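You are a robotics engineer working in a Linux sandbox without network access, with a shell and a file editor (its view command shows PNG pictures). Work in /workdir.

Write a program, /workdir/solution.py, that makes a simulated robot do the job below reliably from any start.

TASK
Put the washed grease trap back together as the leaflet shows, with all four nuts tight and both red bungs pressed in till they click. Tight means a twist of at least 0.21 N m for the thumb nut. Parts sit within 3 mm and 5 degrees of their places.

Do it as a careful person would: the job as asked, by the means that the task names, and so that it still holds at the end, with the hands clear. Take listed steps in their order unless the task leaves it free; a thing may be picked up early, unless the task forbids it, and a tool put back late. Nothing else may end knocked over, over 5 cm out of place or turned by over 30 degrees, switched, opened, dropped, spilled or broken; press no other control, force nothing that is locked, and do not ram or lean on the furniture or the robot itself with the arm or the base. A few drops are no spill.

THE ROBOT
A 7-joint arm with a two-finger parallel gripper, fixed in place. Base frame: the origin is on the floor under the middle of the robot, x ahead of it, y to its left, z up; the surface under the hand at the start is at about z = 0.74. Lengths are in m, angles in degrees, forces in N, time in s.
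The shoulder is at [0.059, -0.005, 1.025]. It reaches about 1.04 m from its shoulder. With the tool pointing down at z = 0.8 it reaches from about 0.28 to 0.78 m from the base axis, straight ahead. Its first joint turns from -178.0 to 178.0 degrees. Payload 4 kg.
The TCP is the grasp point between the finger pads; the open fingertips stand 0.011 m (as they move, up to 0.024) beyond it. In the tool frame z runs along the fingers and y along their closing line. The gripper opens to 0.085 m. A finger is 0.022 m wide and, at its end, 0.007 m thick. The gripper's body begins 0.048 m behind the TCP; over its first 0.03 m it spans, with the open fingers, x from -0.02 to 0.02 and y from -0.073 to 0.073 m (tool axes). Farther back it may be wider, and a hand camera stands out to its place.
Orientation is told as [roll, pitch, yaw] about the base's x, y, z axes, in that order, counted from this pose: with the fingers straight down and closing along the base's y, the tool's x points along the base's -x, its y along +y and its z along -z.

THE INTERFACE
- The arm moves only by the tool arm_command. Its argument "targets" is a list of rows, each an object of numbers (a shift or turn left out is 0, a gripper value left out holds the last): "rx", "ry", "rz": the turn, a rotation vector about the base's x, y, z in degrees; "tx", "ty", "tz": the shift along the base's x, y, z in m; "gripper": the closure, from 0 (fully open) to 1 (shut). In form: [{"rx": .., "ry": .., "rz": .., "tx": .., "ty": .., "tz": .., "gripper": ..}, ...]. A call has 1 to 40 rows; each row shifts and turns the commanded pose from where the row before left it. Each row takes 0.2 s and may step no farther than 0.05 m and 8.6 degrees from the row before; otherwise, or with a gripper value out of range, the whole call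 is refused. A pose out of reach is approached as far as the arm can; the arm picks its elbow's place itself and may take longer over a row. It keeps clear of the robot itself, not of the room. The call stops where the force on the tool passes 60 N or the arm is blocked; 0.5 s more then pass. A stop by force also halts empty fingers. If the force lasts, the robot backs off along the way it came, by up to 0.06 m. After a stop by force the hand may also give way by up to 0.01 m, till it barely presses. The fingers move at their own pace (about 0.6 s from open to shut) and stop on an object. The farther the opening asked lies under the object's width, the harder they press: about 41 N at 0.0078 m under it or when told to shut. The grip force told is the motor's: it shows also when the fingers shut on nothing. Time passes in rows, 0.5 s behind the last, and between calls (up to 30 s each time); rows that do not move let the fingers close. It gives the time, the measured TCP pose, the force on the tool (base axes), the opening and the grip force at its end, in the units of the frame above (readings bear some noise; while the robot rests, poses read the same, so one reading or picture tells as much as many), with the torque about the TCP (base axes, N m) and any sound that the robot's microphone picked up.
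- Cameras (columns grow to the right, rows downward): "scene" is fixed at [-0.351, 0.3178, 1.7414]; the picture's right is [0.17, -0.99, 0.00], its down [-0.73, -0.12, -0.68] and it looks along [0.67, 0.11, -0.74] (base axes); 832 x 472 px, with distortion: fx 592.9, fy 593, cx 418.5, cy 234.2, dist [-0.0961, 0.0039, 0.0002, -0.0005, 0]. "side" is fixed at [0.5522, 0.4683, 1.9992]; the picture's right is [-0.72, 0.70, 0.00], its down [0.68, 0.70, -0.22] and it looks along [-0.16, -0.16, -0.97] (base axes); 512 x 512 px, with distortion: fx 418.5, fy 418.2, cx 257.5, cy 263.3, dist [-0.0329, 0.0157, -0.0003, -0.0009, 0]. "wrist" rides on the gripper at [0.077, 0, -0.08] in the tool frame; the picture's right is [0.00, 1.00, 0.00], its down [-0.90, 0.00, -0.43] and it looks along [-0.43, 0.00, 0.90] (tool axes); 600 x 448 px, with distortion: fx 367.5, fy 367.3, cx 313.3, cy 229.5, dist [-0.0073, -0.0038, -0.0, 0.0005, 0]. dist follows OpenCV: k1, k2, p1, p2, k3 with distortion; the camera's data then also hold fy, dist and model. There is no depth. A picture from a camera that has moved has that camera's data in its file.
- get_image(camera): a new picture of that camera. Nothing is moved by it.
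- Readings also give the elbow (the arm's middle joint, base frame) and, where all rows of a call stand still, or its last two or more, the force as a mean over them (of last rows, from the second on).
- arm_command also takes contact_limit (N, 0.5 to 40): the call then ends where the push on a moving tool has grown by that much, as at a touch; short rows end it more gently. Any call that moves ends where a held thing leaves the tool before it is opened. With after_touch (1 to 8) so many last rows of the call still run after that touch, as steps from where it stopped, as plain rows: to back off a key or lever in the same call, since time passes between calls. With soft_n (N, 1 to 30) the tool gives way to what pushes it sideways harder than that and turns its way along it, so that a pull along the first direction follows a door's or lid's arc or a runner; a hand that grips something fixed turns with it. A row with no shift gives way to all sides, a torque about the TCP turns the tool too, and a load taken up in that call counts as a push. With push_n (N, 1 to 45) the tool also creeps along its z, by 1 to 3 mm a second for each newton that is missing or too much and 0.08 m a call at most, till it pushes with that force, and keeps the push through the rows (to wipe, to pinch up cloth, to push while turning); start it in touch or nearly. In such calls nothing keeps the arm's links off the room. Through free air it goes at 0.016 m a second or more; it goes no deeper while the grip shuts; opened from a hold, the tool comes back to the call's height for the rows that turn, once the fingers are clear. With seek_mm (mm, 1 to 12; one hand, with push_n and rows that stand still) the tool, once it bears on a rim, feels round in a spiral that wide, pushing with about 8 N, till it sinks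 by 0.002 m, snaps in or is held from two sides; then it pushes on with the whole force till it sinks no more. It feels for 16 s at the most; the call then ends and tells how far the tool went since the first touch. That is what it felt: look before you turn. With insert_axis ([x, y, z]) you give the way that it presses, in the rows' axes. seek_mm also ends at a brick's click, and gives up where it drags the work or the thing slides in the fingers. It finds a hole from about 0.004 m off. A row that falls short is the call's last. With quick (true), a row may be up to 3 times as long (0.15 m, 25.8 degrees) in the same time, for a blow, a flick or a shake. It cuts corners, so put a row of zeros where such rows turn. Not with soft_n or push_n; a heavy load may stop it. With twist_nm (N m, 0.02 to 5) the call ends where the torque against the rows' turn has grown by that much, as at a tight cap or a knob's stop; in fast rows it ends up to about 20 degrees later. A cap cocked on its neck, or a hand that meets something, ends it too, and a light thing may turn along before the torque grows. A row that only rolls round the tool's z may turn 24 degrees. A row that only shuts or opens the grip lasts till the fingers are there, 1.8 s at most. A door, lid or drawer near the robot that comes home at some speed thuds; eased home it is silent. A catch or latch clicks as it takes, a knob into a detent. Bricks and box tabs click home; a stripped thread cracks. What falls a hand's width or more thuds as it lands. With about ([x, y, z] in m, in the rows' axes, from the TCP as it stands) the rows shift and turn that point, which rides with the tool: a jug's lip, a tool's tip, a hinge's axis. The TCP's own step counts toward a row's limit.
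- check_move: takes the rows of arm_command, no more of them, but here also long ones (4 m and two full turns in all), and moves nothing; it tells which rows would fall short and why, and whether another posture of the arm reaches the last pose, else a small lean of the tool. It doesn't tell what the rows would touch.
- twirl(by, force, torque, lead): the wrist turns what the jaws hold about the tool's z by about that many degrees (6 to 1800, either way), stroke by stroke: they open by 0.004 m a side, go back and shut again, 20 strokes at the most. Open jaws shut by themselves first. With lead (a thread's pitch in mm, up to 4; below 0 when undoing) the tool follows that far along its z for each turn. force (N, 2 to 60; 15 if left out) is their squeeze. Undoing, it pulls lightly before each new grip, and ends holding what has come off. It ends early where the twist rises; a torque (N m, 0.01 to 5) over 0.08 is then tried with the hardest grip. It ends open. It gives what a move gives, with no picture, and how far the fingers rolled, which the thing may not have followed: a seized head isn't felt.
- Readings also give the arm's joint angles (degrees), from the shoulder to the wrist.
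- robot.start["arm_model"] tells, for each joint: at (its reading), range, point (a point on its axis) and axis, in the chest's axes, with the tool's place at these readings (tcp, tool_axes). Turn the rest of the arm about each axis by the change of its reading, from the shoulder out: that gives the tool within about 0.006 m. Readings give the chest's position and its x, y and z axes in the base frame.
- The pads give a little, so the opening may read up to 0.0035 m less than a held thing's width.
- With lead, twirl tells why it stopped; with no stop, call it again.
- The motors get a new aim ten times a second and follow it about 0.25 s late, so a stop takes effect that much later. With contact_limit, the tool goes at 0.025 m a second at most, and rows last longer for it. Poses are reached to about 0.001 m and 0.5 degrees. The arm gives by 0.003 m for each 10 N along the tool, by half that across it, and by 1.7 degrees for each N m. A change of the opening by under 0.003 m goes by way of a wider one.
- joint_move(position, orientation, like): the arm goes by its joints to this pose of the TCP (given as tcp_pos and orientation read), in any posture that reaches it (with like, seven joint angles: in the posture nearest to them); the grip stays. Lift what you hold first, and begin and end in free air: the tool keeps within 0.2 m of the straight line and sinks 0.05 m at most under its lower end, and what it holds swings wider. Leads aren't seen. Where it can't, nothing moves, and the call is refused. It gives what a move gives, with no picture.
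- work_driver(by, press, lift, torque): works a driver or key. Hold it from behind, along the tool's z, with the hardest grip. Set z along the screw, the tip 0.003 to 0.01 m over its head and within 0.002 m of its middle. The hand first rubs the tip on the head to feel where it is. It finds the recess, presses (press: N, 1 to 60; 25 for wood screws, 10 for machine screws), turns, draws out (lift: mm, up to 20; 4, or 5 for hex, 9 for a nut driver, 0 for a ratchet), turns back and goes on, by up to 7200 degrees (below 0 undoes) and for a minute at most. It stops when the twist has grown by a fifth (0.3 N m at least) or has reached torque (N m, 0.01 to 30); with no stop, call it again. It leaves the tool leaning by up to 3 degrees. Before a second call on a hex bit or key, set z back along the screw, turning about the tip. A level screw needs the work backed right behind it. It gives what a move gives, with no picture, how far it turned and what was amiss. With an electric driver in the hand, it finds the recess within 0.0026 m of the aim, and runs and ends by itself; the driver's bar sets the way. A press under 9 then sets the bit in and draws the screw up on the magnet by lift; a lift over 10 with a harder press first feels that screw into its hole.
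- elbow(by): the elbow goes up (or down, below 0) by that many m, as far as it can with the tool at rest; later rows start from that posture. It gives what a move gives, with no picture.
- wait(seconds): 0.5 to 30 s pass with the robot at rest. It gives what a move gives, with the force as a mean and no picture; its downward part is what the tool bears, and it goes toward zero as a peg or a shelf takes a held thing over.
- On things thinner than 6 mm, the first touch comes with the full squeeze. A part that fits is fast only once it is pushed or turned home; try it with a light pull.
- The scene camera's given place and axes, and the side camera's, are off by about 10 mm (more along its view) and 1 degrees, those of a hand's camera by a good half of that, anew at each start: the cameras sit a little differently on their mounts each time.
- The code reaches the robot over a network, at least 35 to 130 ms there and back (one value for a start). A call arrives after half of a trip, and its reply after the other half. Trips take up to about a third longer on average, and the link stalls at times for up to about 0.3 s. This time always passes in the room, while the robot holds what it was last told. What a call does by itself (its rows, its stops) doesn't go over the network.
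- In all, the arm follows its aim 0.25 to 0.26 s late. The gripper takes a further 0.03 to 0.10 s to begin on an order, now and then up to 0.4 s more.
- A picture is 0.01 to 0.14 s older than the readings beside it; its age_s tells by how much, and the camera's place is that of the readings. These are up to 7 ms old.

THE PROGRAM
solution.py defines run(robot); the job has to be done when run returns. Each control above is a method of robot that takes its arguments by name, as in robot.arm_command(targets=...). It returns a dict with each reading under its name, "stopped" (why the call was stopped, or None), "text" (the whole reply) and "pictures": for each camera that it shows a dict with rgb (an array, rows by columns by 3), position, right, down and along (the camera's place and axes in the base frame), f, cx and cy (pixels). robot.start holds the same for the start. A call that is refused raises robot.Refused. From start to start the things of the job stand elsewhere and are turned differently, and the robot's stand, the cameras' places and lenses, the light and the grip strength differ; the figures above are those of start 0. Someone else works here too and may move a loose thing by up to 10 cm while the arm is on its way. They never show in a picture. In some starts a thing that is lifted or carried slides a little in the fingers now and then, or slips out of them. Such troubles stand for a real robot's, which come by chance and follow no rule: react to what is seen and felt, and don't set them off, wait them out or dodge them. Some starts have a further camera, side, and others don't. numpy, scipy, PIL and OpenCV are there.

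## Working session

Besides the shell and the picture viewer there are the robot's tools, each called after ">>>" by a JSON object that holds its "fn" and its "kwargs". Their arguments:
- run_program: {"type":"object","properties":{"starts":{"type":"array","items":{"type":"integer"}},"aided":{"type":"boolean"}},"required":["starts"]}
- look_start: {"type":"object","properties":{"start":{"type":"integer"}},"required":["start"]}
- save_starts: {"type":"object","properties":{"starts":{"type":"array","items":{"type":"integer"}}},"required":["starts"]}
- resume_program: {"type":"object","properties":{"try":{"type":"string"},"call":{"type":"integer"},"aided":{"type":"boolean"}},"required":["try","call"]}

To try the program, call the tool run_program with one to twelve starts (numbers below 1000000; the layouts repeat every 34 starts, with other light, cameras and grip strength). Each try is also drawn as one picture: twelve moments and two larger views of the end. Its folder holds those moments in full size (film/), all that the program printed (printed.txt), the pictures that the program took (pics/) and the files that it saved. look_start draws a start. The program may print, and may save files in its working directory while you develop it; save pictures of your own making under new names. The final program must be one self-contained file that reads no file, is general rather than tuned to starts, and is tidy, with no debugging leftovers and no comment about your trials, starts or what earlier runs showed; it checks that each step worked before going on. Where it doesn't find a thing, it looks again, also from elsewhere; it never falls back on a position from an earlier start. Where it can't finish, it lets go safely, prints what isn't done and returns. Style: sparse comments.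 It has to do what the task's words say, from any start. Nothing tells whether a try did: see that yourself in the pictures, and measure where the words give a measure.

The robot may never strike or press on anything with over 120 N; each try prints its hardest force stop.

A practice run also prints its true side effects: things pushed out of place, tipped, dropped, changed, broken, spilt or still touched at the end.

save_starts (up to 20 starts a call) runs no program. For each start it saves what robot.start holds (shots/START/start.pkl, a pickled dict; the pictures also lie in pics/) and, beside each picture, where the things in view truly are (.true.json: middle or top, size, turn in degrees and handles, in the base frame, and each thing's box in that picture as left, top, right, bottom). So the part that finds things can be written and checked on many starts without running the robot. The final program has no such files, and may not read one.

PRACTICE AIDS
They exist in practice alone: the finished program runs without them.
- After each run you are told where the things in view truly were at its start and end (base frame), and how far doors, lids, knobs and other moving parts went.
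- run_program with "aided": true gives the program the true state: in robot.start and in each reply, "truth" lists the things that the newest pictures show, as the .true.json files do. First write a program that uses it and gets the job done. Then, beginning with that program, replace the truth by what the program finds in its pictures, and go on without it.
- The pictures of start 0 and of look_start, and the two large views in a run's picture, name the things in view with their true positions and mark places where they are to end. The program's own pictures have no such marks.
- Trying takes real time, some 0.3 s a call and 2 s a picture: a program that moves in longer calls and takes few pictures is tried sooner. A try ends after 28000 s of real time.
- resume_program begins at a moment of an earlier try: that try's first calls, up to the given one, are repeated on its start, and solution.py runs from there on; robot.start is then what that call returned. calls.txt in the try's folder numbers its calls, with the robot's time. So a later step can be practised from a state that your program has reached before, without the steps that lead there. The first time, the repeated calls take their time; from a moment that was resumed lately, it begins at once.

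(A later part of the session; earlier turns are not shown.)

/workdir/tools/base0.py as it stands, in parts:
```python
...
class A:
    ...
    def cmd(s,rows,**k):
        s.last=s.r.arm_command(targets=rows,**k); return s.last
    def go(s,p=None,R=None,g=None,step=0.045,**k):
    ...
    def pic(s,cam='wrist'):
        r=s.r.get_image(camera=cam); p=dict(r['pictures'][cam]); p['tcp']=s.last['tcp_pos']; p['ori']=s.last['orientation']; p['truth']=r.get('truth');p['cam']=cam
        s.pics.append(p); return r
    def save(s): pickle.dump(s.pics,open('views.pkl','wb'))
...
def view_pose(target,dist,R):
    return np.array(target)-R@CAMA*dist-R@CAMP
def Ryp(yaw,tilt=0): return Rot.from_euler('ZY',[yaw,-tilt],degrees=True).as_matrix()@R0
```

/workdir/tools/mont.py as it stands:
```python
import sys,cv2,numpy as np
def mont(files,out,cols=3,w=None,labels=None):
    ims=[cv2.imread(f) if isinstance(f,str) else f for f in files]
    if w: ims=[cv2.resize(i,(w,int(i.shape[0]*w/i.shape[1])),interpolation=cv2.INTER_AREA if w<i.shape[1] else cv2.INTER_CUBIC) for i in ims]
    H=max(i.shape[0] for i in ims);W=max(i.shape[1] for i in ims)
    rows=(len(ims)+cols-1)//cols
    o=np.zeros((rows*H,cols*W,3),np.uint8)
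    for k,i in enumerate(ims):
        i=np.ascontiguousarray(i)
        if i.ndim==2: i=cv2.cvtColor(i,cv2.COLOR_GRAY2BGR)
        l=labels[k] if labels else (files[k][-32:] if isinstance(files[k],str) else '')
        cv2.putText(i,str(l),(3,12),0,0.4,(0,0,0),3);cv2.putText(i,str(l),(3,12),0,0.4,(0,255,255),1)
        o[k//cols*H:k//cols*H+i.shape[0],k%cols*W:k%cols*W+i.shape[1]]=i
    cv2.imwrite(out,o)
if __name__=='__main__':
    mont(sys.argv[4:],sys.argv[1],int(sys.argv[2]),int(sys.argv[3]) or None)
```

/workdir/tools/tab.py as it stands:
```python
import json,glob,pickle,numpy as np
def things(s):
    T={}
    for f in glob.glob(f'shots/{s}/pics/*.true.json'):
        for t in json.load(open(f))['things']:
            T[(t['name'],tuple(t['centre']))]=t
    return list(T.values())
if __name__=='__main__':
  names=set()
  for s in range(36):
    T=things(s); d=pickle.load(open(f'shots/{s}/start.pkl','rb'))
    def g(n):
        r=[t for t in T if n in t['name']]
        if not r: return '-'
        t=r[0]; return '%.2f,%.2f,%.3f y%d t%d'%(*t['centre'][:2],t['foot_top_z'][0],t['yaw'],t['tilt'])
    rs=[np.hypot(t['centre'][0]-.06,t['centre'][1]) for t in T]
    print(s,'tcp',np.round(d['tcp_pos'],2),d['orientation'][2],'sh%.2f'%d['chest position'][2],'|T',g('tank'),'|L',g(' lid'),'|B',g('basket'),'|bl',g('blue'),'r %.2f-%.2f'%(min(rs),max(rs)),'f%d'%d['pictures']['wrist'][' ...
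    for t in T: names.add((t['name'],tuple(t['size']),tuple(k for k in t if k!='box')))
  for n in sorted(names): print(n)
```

View /workdir/v/a.png

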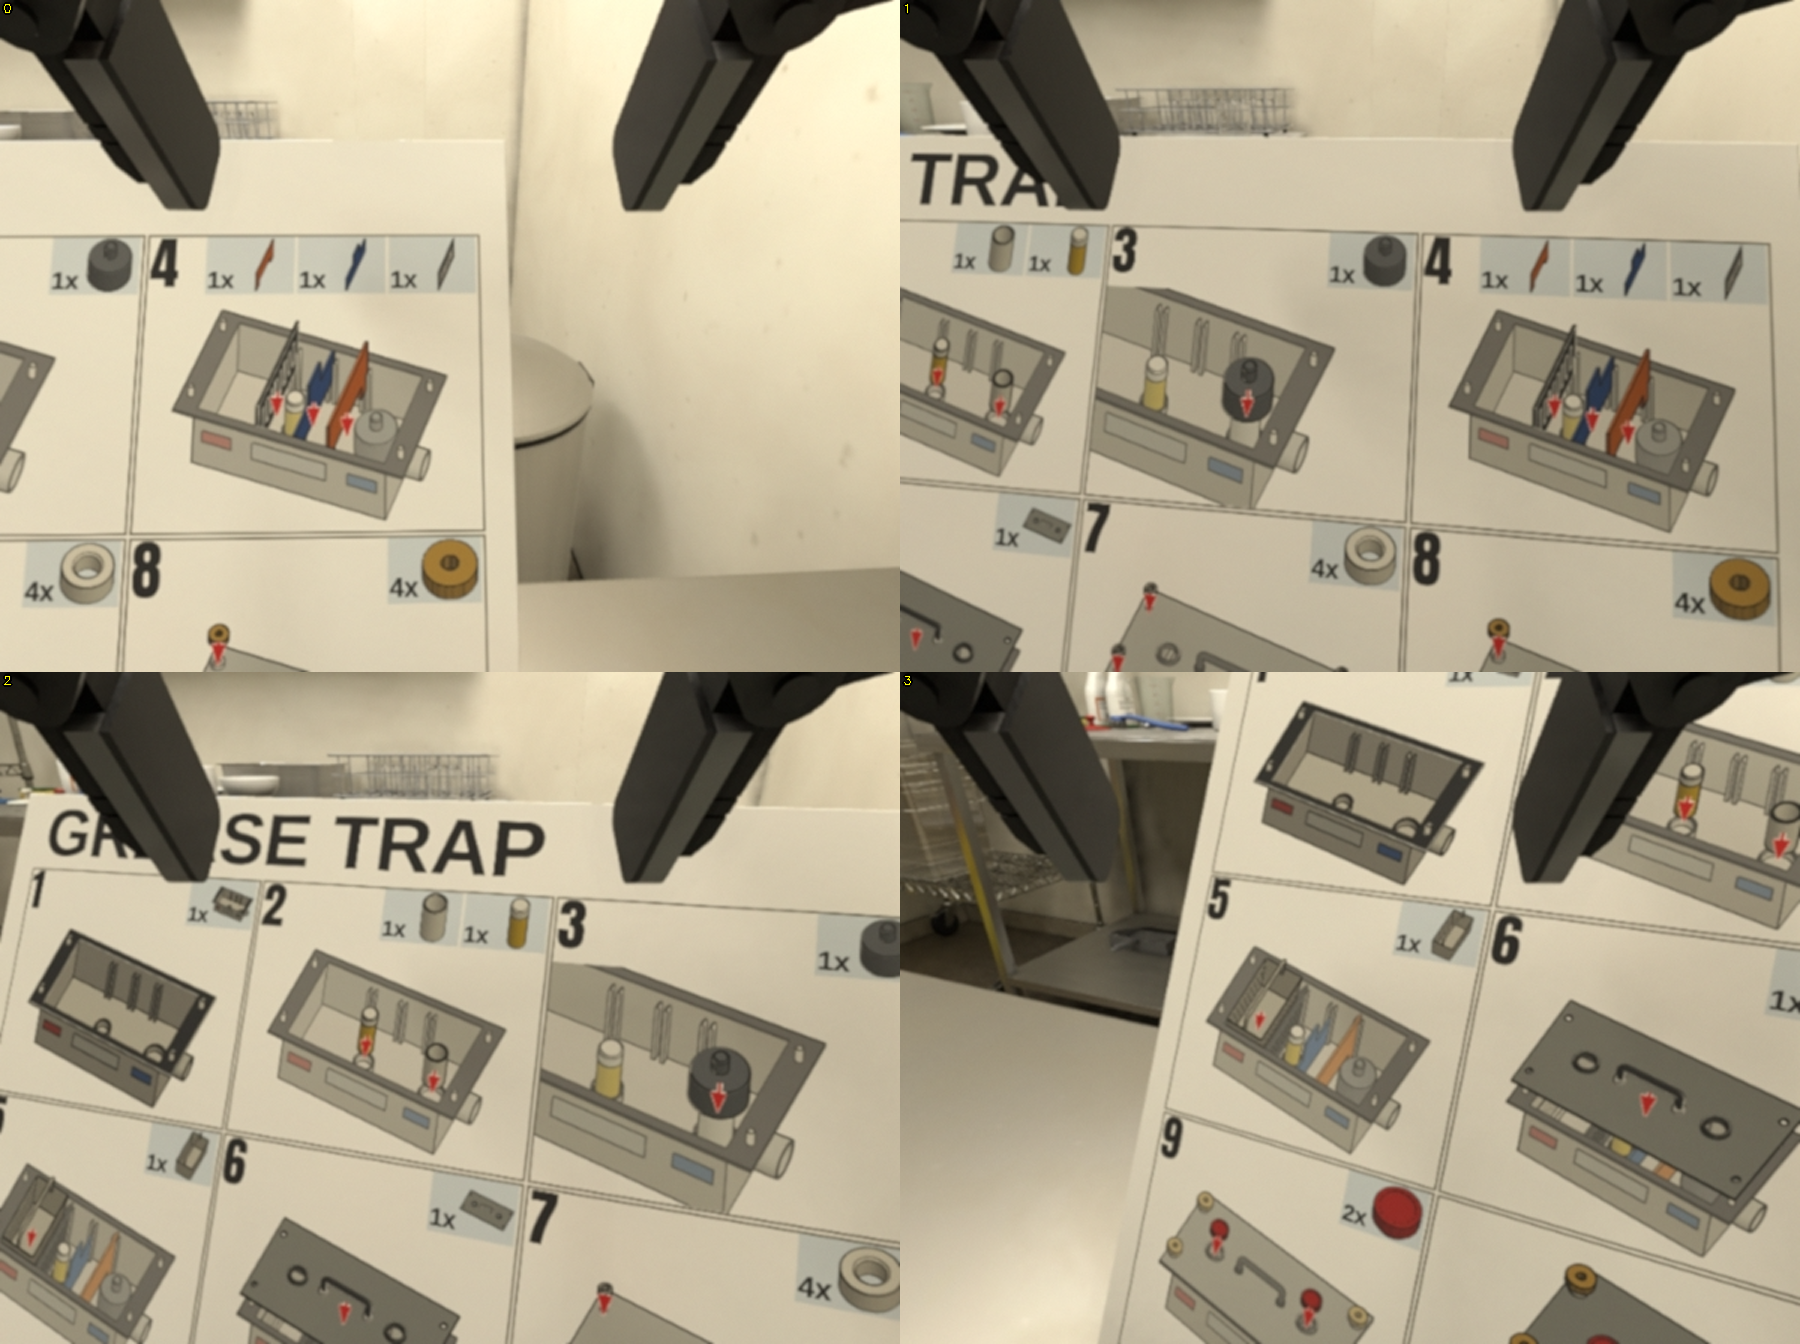

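View /workdir/v/b.png

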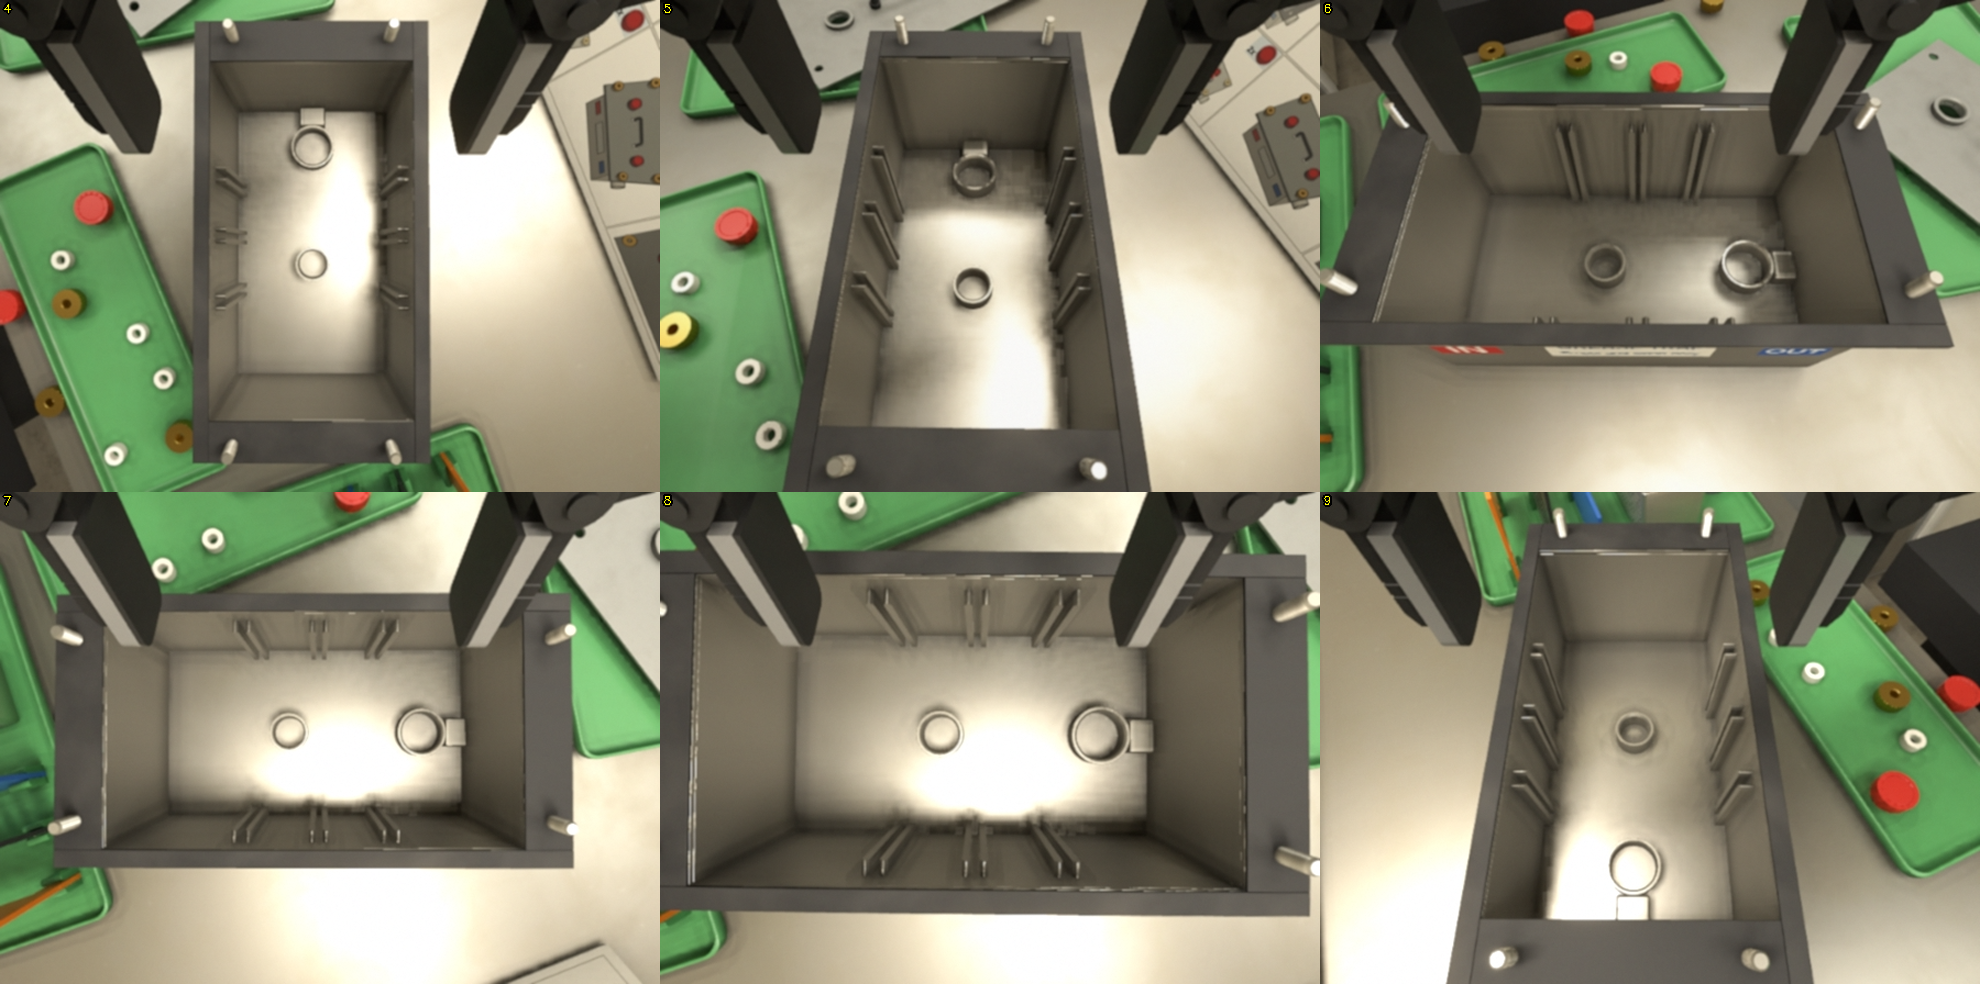

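View /workdir/v/c.png

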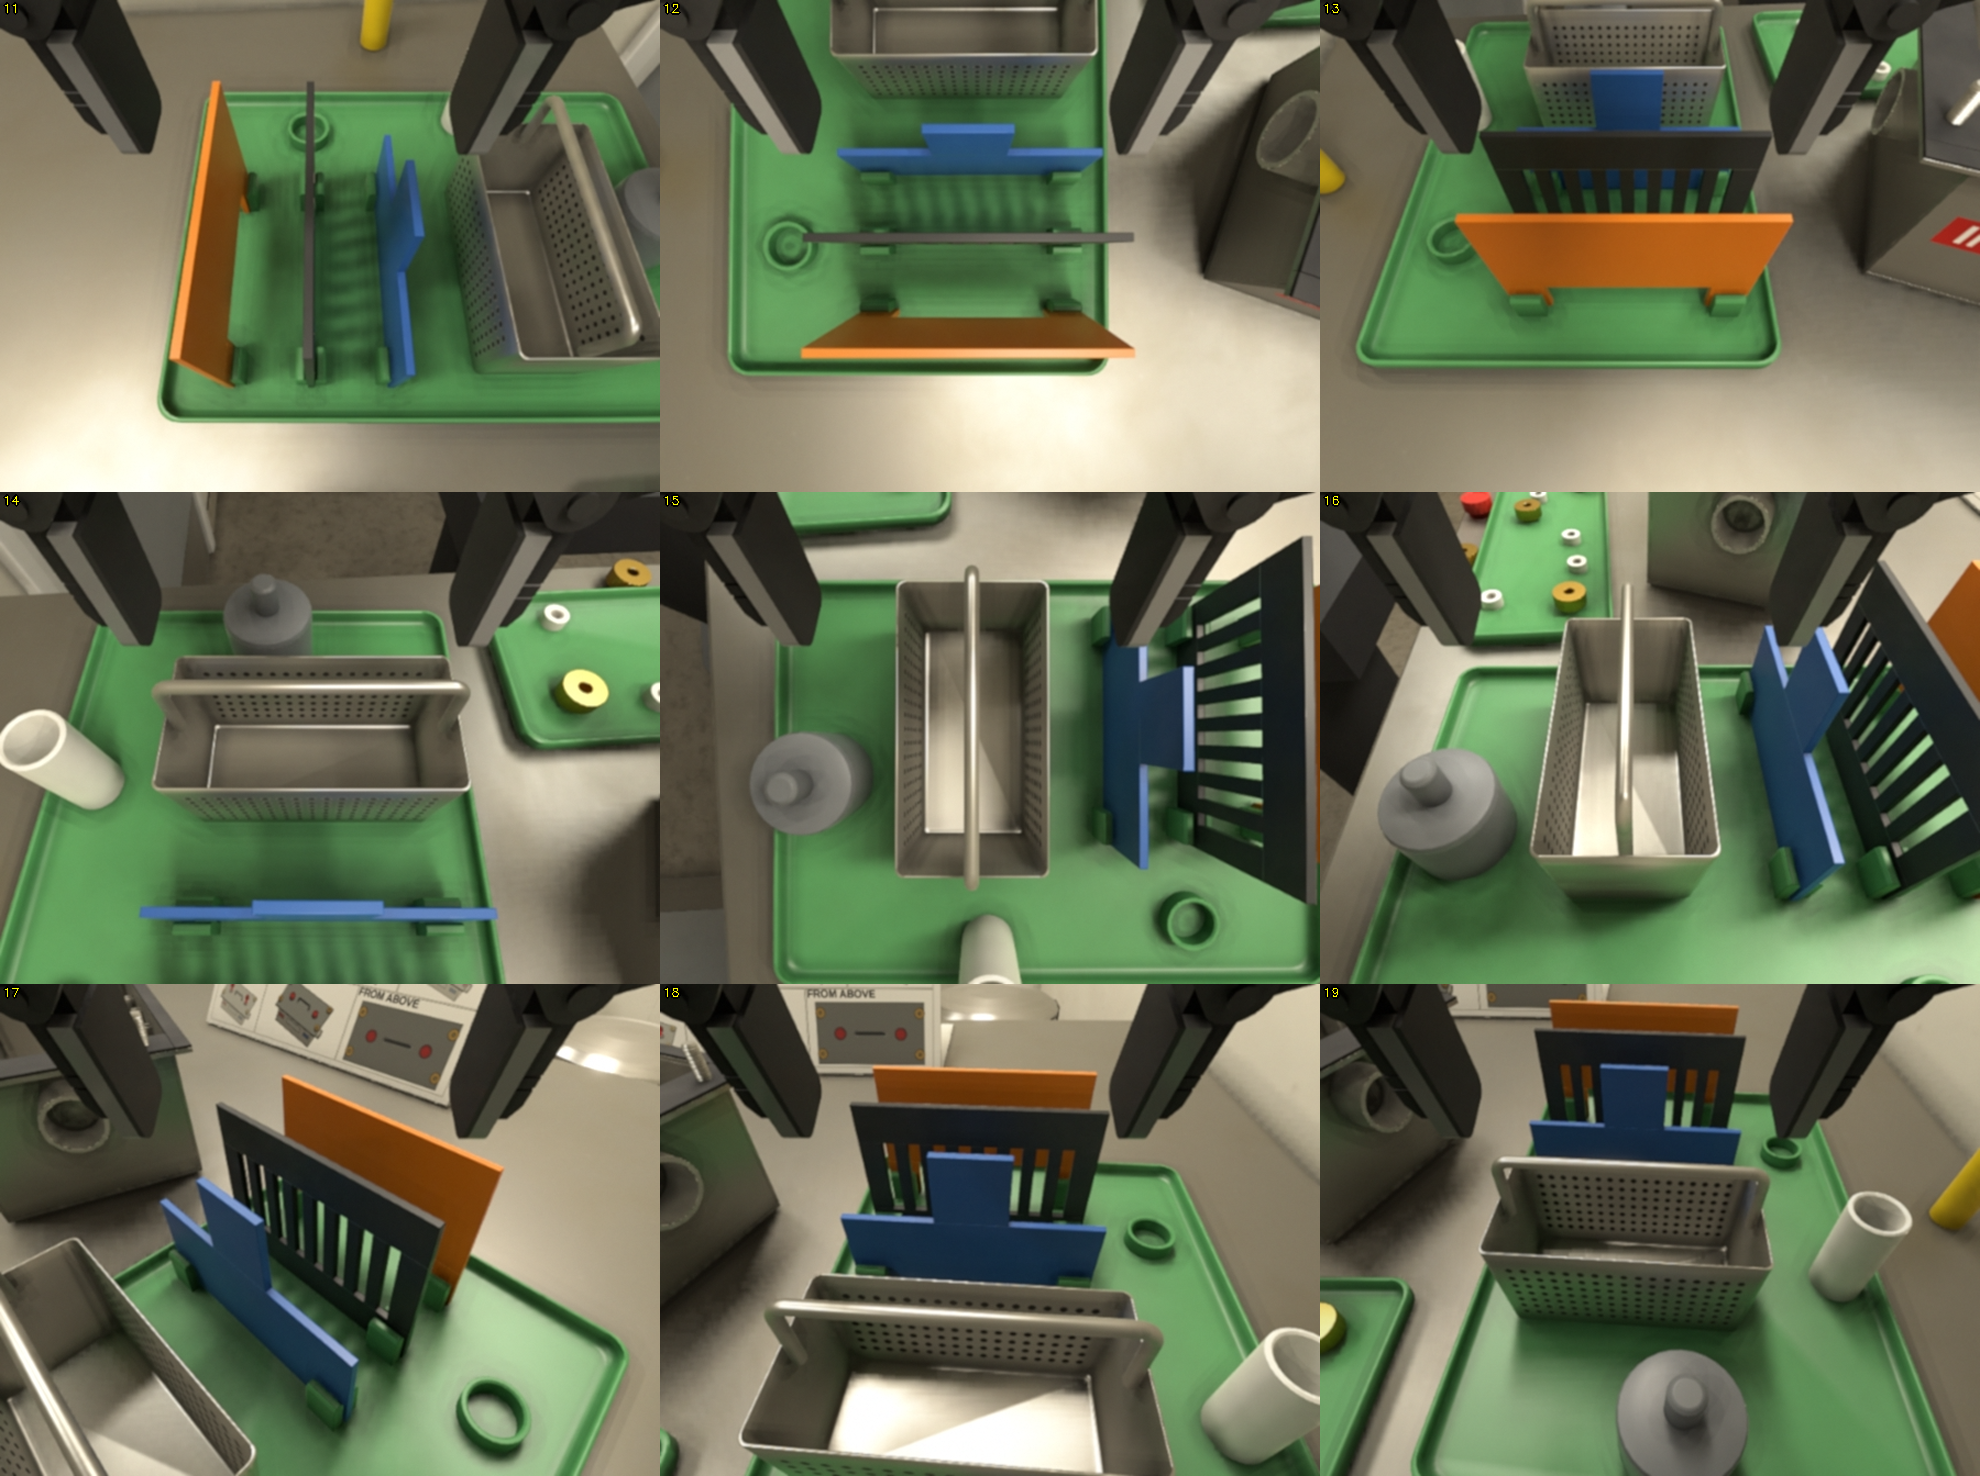

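View /workdir/v/d.png

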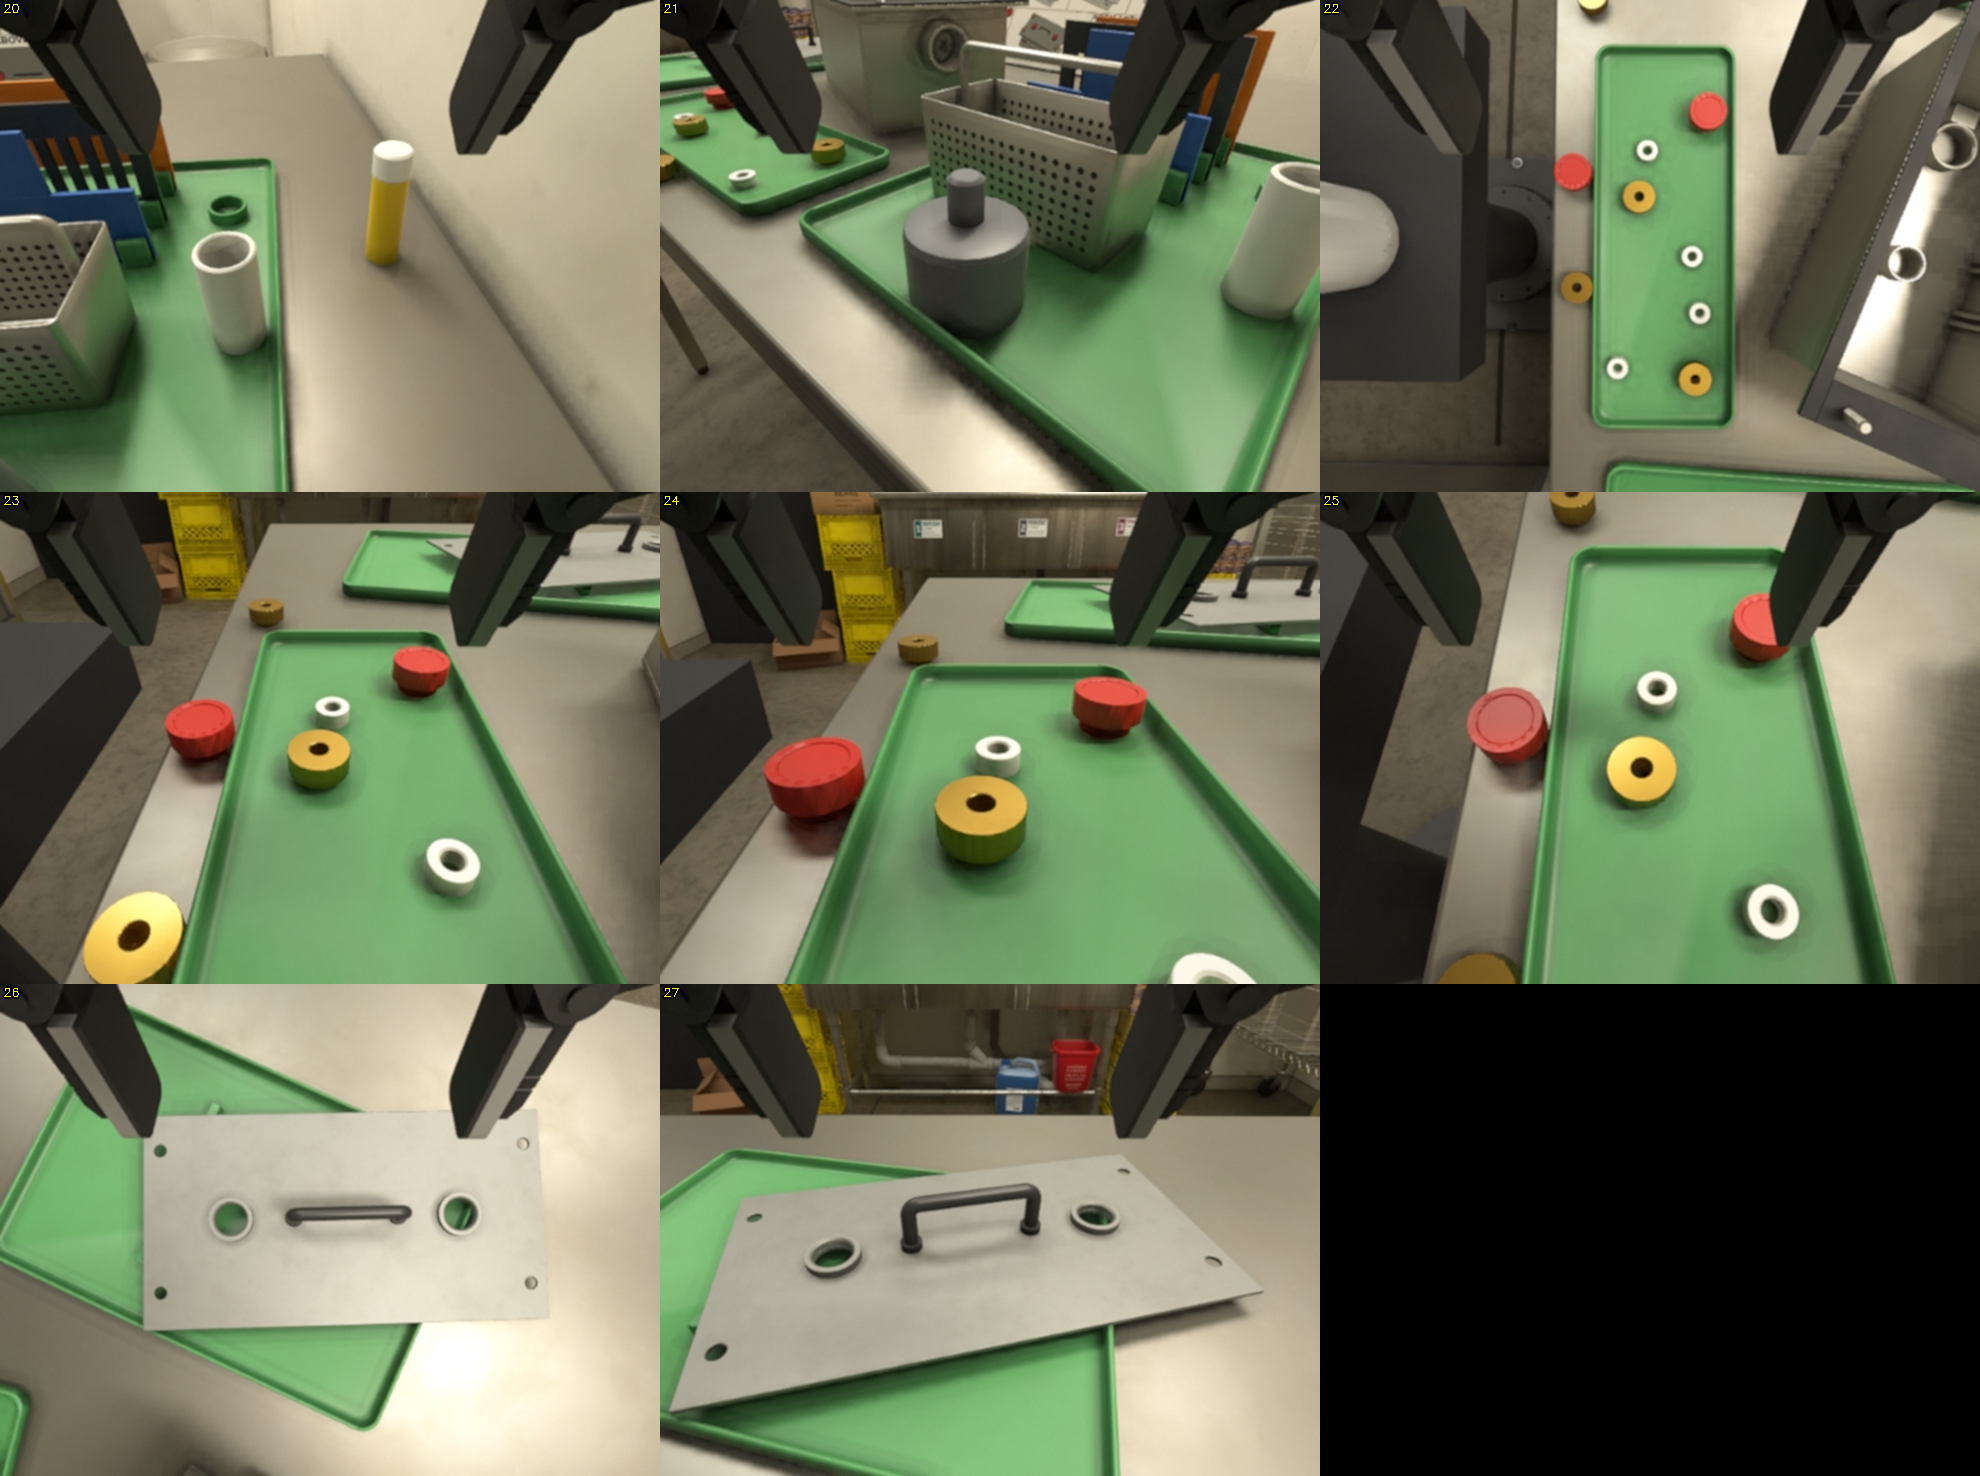

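```bash
cd /workdir; mkdir -p src
cat > tools/meas.py <<'E'
import numpy as np,cv2,pickle,sys
from scipy.spatial.transform import Rotation as Rot
from scipy.optimize import least_squares
from scipy.ndimage import map_coordinates
sys.path.insert(0,'/workdir/tools');from mont import mont
def cam(v,he):
    R=np.c_[v['right'],v['down'],v['along']]; u,_,w=np.linalg.svd(R); R=u@w
    return v['position']+R@he[:3], R@Rot.from_rotvec(he[3:6]).as_matrix()
def proj(v,he,P):
    c,R=cam(v,he); q=(P-c)@R; x,y=q[:,0]/q[:,2],q[:,1]/q[:,2]
    k1,k2,p1,p2,k3=v['dist']; 
    df,dx,dy,dk=he[6:10] if len(he)>6 else (0,0,0,0)
    r=x*x+y*y; g=1+r*(k1+dk+r*k2)
    return np.c_[(v['f']+df)*(x*g+2*p1*x*y+p2*(r+2*x*x))+v['cx']+dx,(v['fy']+df)*(y*g+p1*(r+2*y*y)+2*p2*x*y)+v['cy']+dy]
def seg(a,b,n=20,m=0.06):
    a,b=np.array(a,float),np.array(b,float);t=np.linspace(m,1-m,n)[:,None]
    return a+t*(b-a),np.tile((b-a)/np.linalg.norm(b-a),(n,1))
def circ(x,y,z,r,n=32,a0=0,a1=2*np.pi):
    t=a0+(np.arange(n)+.5)*(a1-a0)/n
    return np.c_[x+r*np.cos(t),y+r*np.sin(t),z+0*t],np.c_[-np.sin(t),np.cos(t),0*t]
def rect(a,b,z,n=20,m=.06): return [seg((a,-b,z),(a,b,z),n,m),seg((a,b,z),(-a,b,z),n,m),seg((-a,b,z),(-a,-b,z),n,m),seg((-a,-b,z),(a,-b,z),n,m)]
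def rod(a,b,r,c,n=6,m=.1):
    a,b=np.array(a,float),np.array(b,float);s=np.cross(b-a,c-a);s/=np.linalg.norm(s)
    return [seg(a+s*r,b+s*r,n,m),seg(b-s*r,a-s*r,n,m)]
FM=np.zeros((448,600),np.uint8)
cv2.fillPoly(FM,[np.array([(155,300),(198,300),(198,365),(155,448),(0,448),(0,420),(70,395),(100,335)]),np.array([(447,300),(492,300),(545,335),(600,400),(600,448),(495,448),(447,365)])],1)
def solve(V,model,d0,free,he,freehe=0,ks=(8,5,3,2,2),out=None,zoom=None):
    d=dict(d0);he=np.array(he,float)
    def world(d,v,he):
        R=Rot.from_euler('xyz',[d.get('rx',0),d.get('ry',0),d.get('yaw',0)]).as_matrix();t=np.array([d['x'],d['y'],d['z']])
        L=model(d,(cam(v,he)[0]-t)@R)
        return np.vstack([l[0] for l in L])@R.T+t,np.vstack([l[1] for l in L])@R.T,np.concatenate([np.full(len(l[0]),l[2] if len(l)>2 else True) for l in L])
    for k in ks:
        M=[]
        for v in V:
            P,T,vis=world(d,v,he);u=proj(v,he,P);t=proj(v,he,P+T*1e-4)-u;t/=np.linalg.norm(t,axis=1)[:,None];n=np.c_[-t[:,1],t[:,0]]
            s=np.arange(-k-1,k+1.01,.25);im=v['rgb'].astype(np.float32)
            pr=0
            for o in (-1,0,1):
                q=u[:,None]+n[:,None]*s[None,:,None]+t[:,None]*o
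                pr=pr+cv2.remap(im,q[...,0].astype(np.float32),q[...,1].astype(np.float32),cv2.INTER_CUBIC)/3
            g=np.linalg.norm(pr[:,4:]-pr[:,:-4],axis=2);ss=s[2:-2]
            pk=(g[:,1:-1]>g[:,:-2])&(g[:,1:-1]>=g[:,2:]);sc=np.where(pk,g[:,1:-1]*np.exp(-.5*(ss[1:-1]/k)**2),0);i=sc.argmax(1)+1;j=np.arange(len(i))
            a,b,c=g[j,i-1],g[j,i],g[j,i+1];off=ss[i]+.25*.5*(a-c)/(a-2*b+c-1e-9)
            ok=vis&(sc.max(1)>4)&(u[:,0]>5)&(u[:,0]<594)&(u[:,1]>5)&(u[:,1]<442)
            ok[ok]&=FM[u[ok,1].astype(int),u[ok,0].astype(int)]==0
            M.append((ok,u+n*off[:,None],n))
        def un(x):
            e=dict(d);e.update(zip(free,x));h=he.copy();h[:freehe]=x[len(free):];return e,h
        def res(x,split=False):
            e,h=un(x);r=[((proj(v,h,world(e,v,h)[0])-m)*n).sum(1)[ok] for v,(ok,m,n) in zip(V,M)]
            return r if split else np.concatenate(r)
        x0=np.r_[[d[f] for f in free],he[:freehe]]
        r=least_squares(res,x0,loss='cauchy',f_scale=max(.3,k/6),x_scale='jac',max_nfev=25);d,he=un(r.x)
    print({f:round(float(np.degrees(d[f]) if f in('yaw','rx','ry') else d[f]*1000),2) for f in free},'med',[round(float(np.median(abs(q))),2) if len(q) else None for q in res(r.x,True)])
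    if freehe: print('he',np.round(he[:3]*1000,2),np.round(np.degrees(he[3:6]),3),np.round(he[6:],4))
    if out:
        ims=[]
        for v,(ok,m,n) in zip(V,M):
            P,T,vis=world(d,v,he);u=proj(v,he,P)[vis];lo=np.maximum(u.min(0)-15,0).astype(int);hi=np.minimum(u.max(0)+15,(600,448)).astype(int);z=(zoom or 600)/max(hi-lo)
            im=cv2.resize(v['rgb'][lo[1]:hi[1],lo[0]:hi[0],::-1],None,fx=z,fy=z,interpolation=cv2.INTER_CUBIC)
            for q in u: cv2.circle(im,tuple(np.round(((q-lo+.5)*z-.5)*16).astype(int)),16,(255,0,255),-1,cv2.LINE_AA,4)
            ims.append(im[::-1,::-1])
        mont(ims,out,min(3,len(ims)))
    return d,he
E
cat > /tmp/m1.py <<'E'
import sys;sys.path.insert(0,'tools')
from meas import *
V=pickle.load(open('runs/005_start1/views.pkl','rb'))
def tank(d,c):
    L=rect(d['a'],d['b'],0,30)
    L=[l+(ok,) for l,ok in zip(L,[c[0]<d['a'],c[1]<d['b'],c[0]>-d['a'],c[1]>-d['b']])]
    if 'ia' in d:
        L+=rect(d['ia'],d['ib'],0)
        for sx in(-1,1):
            for sy in(-1,1): L+=rod((sx*d['sx'],sy*d['sy'],0.002),(sx*d['sx'],sy*d['sy'],0.018),d['sr'],c)
    return L
d,he=solve(V[4:11],tank,dict(x=.562,y=.001,z=.854,yaw=np.radians(67),a=.156,b=.083),['x','y','z','yaw'],np.zeros(10),6,ks=(14,10,6,3,2))
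d.update(ia=.127,ib=.072,sx=.142,sy=.055,sr=.004)
d,he=solve(V[4:11],tank,d,['x','y','z','yaw','a','b','ia','ib','sx','sy','sr'],he,6,ks=(4,3,2,2),out='v/a.png')
np.save('v/he1.npy',he)
d,he=solve(V[4:11],tank,d,['x','y','z','yaw','a','b','ia','ib','sx','sy','sr'],he,10,ks=(2,2))
R0=np.diag([-1.,1,-1])
for v in V[4:12]:
    R=Rot.from_euler('xyz',v['ori'],degrees=True).as_matrix()@R0
    print(np.round((v['position']-v['tcp'])@R,4),np.round(v['along']@R,4),v['age_s'])
E
python3 /tmp/m1.py
```

```text
{'x': 562.15, 'y': 1.06, 'z': 857.04, 'yaw': 66.73} med [0.19, 0.19, 0.21, 0.21, 0.36, 0.14, 0.09]
he [-3.6  -2.97 -0.67] [-0.769  0.352 -0.097] [0. 0. 0. 0.]
{'x': 562.17, 'y': 1.03, 'z': 856.11, 'yaw': 66.61, 'a': 155.31, 'b': 82.56, 'ia': 126.09, 'ib': 71.33, 'sx': 141.98, 'sy': 54.64, 'sr': 3.95} med [0.22, 0.25, 0.23, 0.25, 0.84, 0.23, 0.26]
he [-3.36 -2.28  1.41] [-0.654  0.311  0.028] [0. 0. 0. 0.]
{'x': 562.16, 'y': 0.99, 'z': 855.73, 'yaw': 66.74, 'a': 154.85, 'b': 82.15, 'ia': 125.37, 'ib': 70.91, 'sx': 141.36, 'sy': 54.4, 'sr': 3.94} med [0.2, 0.27, 0.21, 0.26, 0.67, 0.2, 0.21]
he [-3.65 -2.39  3.64] [-0.638  0.365 -0.088] [-0.3165 -0.0349 -0.2987 -0.0081]
[ 0.0771  0.0005 -0.0809] [-0.4304 -0.0017  0.9026] 0.047
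[ 0.0767  0.0003 -0.0809] [-4.302e-01 -4.000e-04  9.027e-01] 0.045
[ 0.0768  0.0004 -0.0808] [-0.429  -0.001   0.9034] 0.024
[ 0.0774 -0.0002 -0.0802] [-4.306e-01 -2.000e-04  9.026e-01] 0.049
[ 0.0774 -0.0001 -0.0809] [-4.303e-01 -6.000e-04  9.027e-01] 0.041
[ 0.0769  0.0005 -0.0806] [-0.4296 -0.      0.9031] 0.03
[ 0.0772  0.0003 -0.0805] [-4.313e-01 -7.000e-04  9.022e-01] 0.043
[ 0.0769 -0.0003 -0.0806] [-4.299e-01  7.000e-04  9.029e-01] 0.033
```

View /workdir/v/a.png

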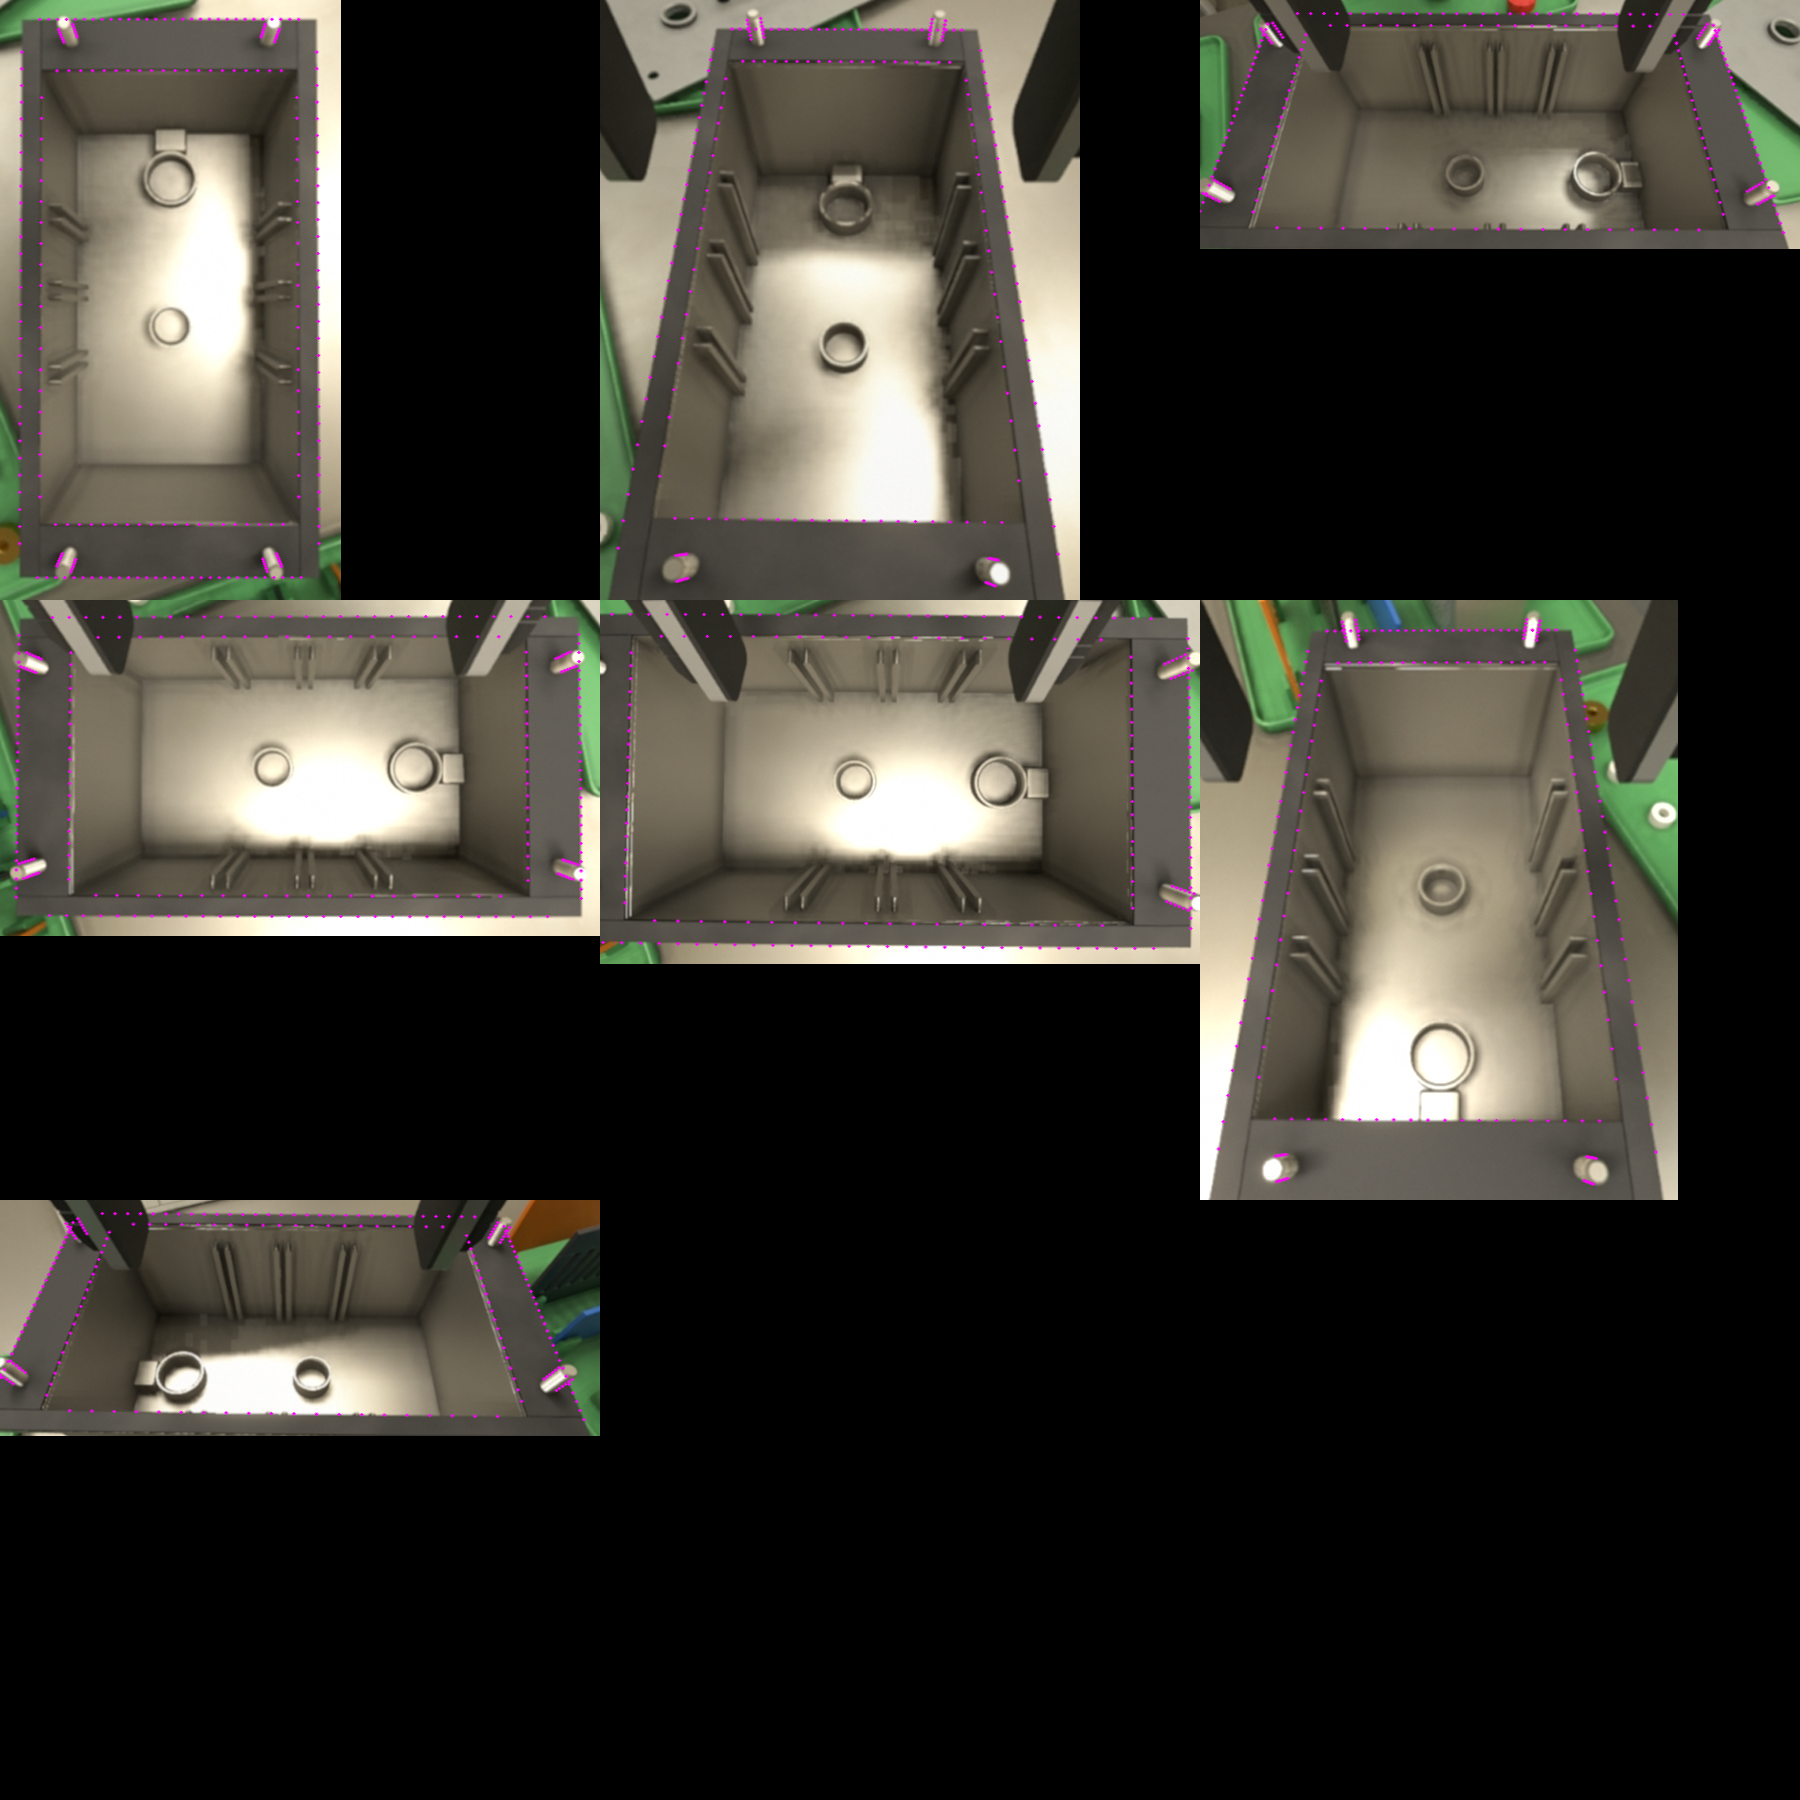

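```bash
cd /workdir; cat tools/base0.py > solution.py; cat >> solution.py <<'E'
def run(robot):
    a=A(robot)
    def sh(tag,r=None):
        r=r or a.last; a.last=r; print(tag,r['t'],r['tcp_pos'],r['orientation'],r['wrist_force'],r['torque'],r['finger_gap'],r['grip_force'],r['stopped'],{k:v for k,v in r.items() if k not in robot.start and 'joints allow' not in k})
    a.go([0.45,-0.05,1.0],Ryp(90))
    for i in range(4): sh('wait',robot.wait(seconds=0.5))
    sh('zero',a.cmd([{}]*2))
    for d in [0.0003,0.0003,0.0003,-0.0005,0.001,-0.001,0.002,-0.002]:
        sh('tx %g'%d,a.cmd([{'tx':d},{}]))
    for d in [0.2,0.2,-0.4]:
        sh('rz %g'%d,a.cmd([{'rz':d},{}]))
    for i in range(3):
        a.go([0.45,-0.05,1.0],Ryp(90))
    T=np.array([0.562,0.001,0.80])
    for yaw,t,d in [(67,-25,.34),(67,0,.3),(157,0,.28),(157,-25,.30),(157,-25,.24),(157,-10,.45),(247,0,.3),(247,-25,.36),(337,5,.28)]:
        R=Ryp(yaw,t); a.go(view_pose(T,d,R),R); sh('w',robot.wait(seconds=1)); a.pic()
    a.go([0.45,0.2,1.0],Ryp(200))
    a.go([0.45,0.2,0.80],Ryp(200))
    for g in [0,.25,.5,.65,.8,.9,1]:
        sh('g %g'%g,a.cmd([{'gripper':g}])); a.pic()
        if g in (.5,.8,1,0):
            r=a.go([0.45,0.2,0.74],contact_limit=3); 
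            if g==0: print(r['text'])
            sh('w',robot.wait(seconds=0.5));sh('z',a.cmd([{'tz':-0.002},{},{}]));sh('z',a.cmd([{'tz':-0.002},{},{}]))
            a.go([0.45,0.2,0.78])
    print(robot.check_move(targets=[{'tx':0.5}]))
    print(robot.check_move(targets=[{'rz':50}]))
    a.save()
E
```

```text
(no output)
```

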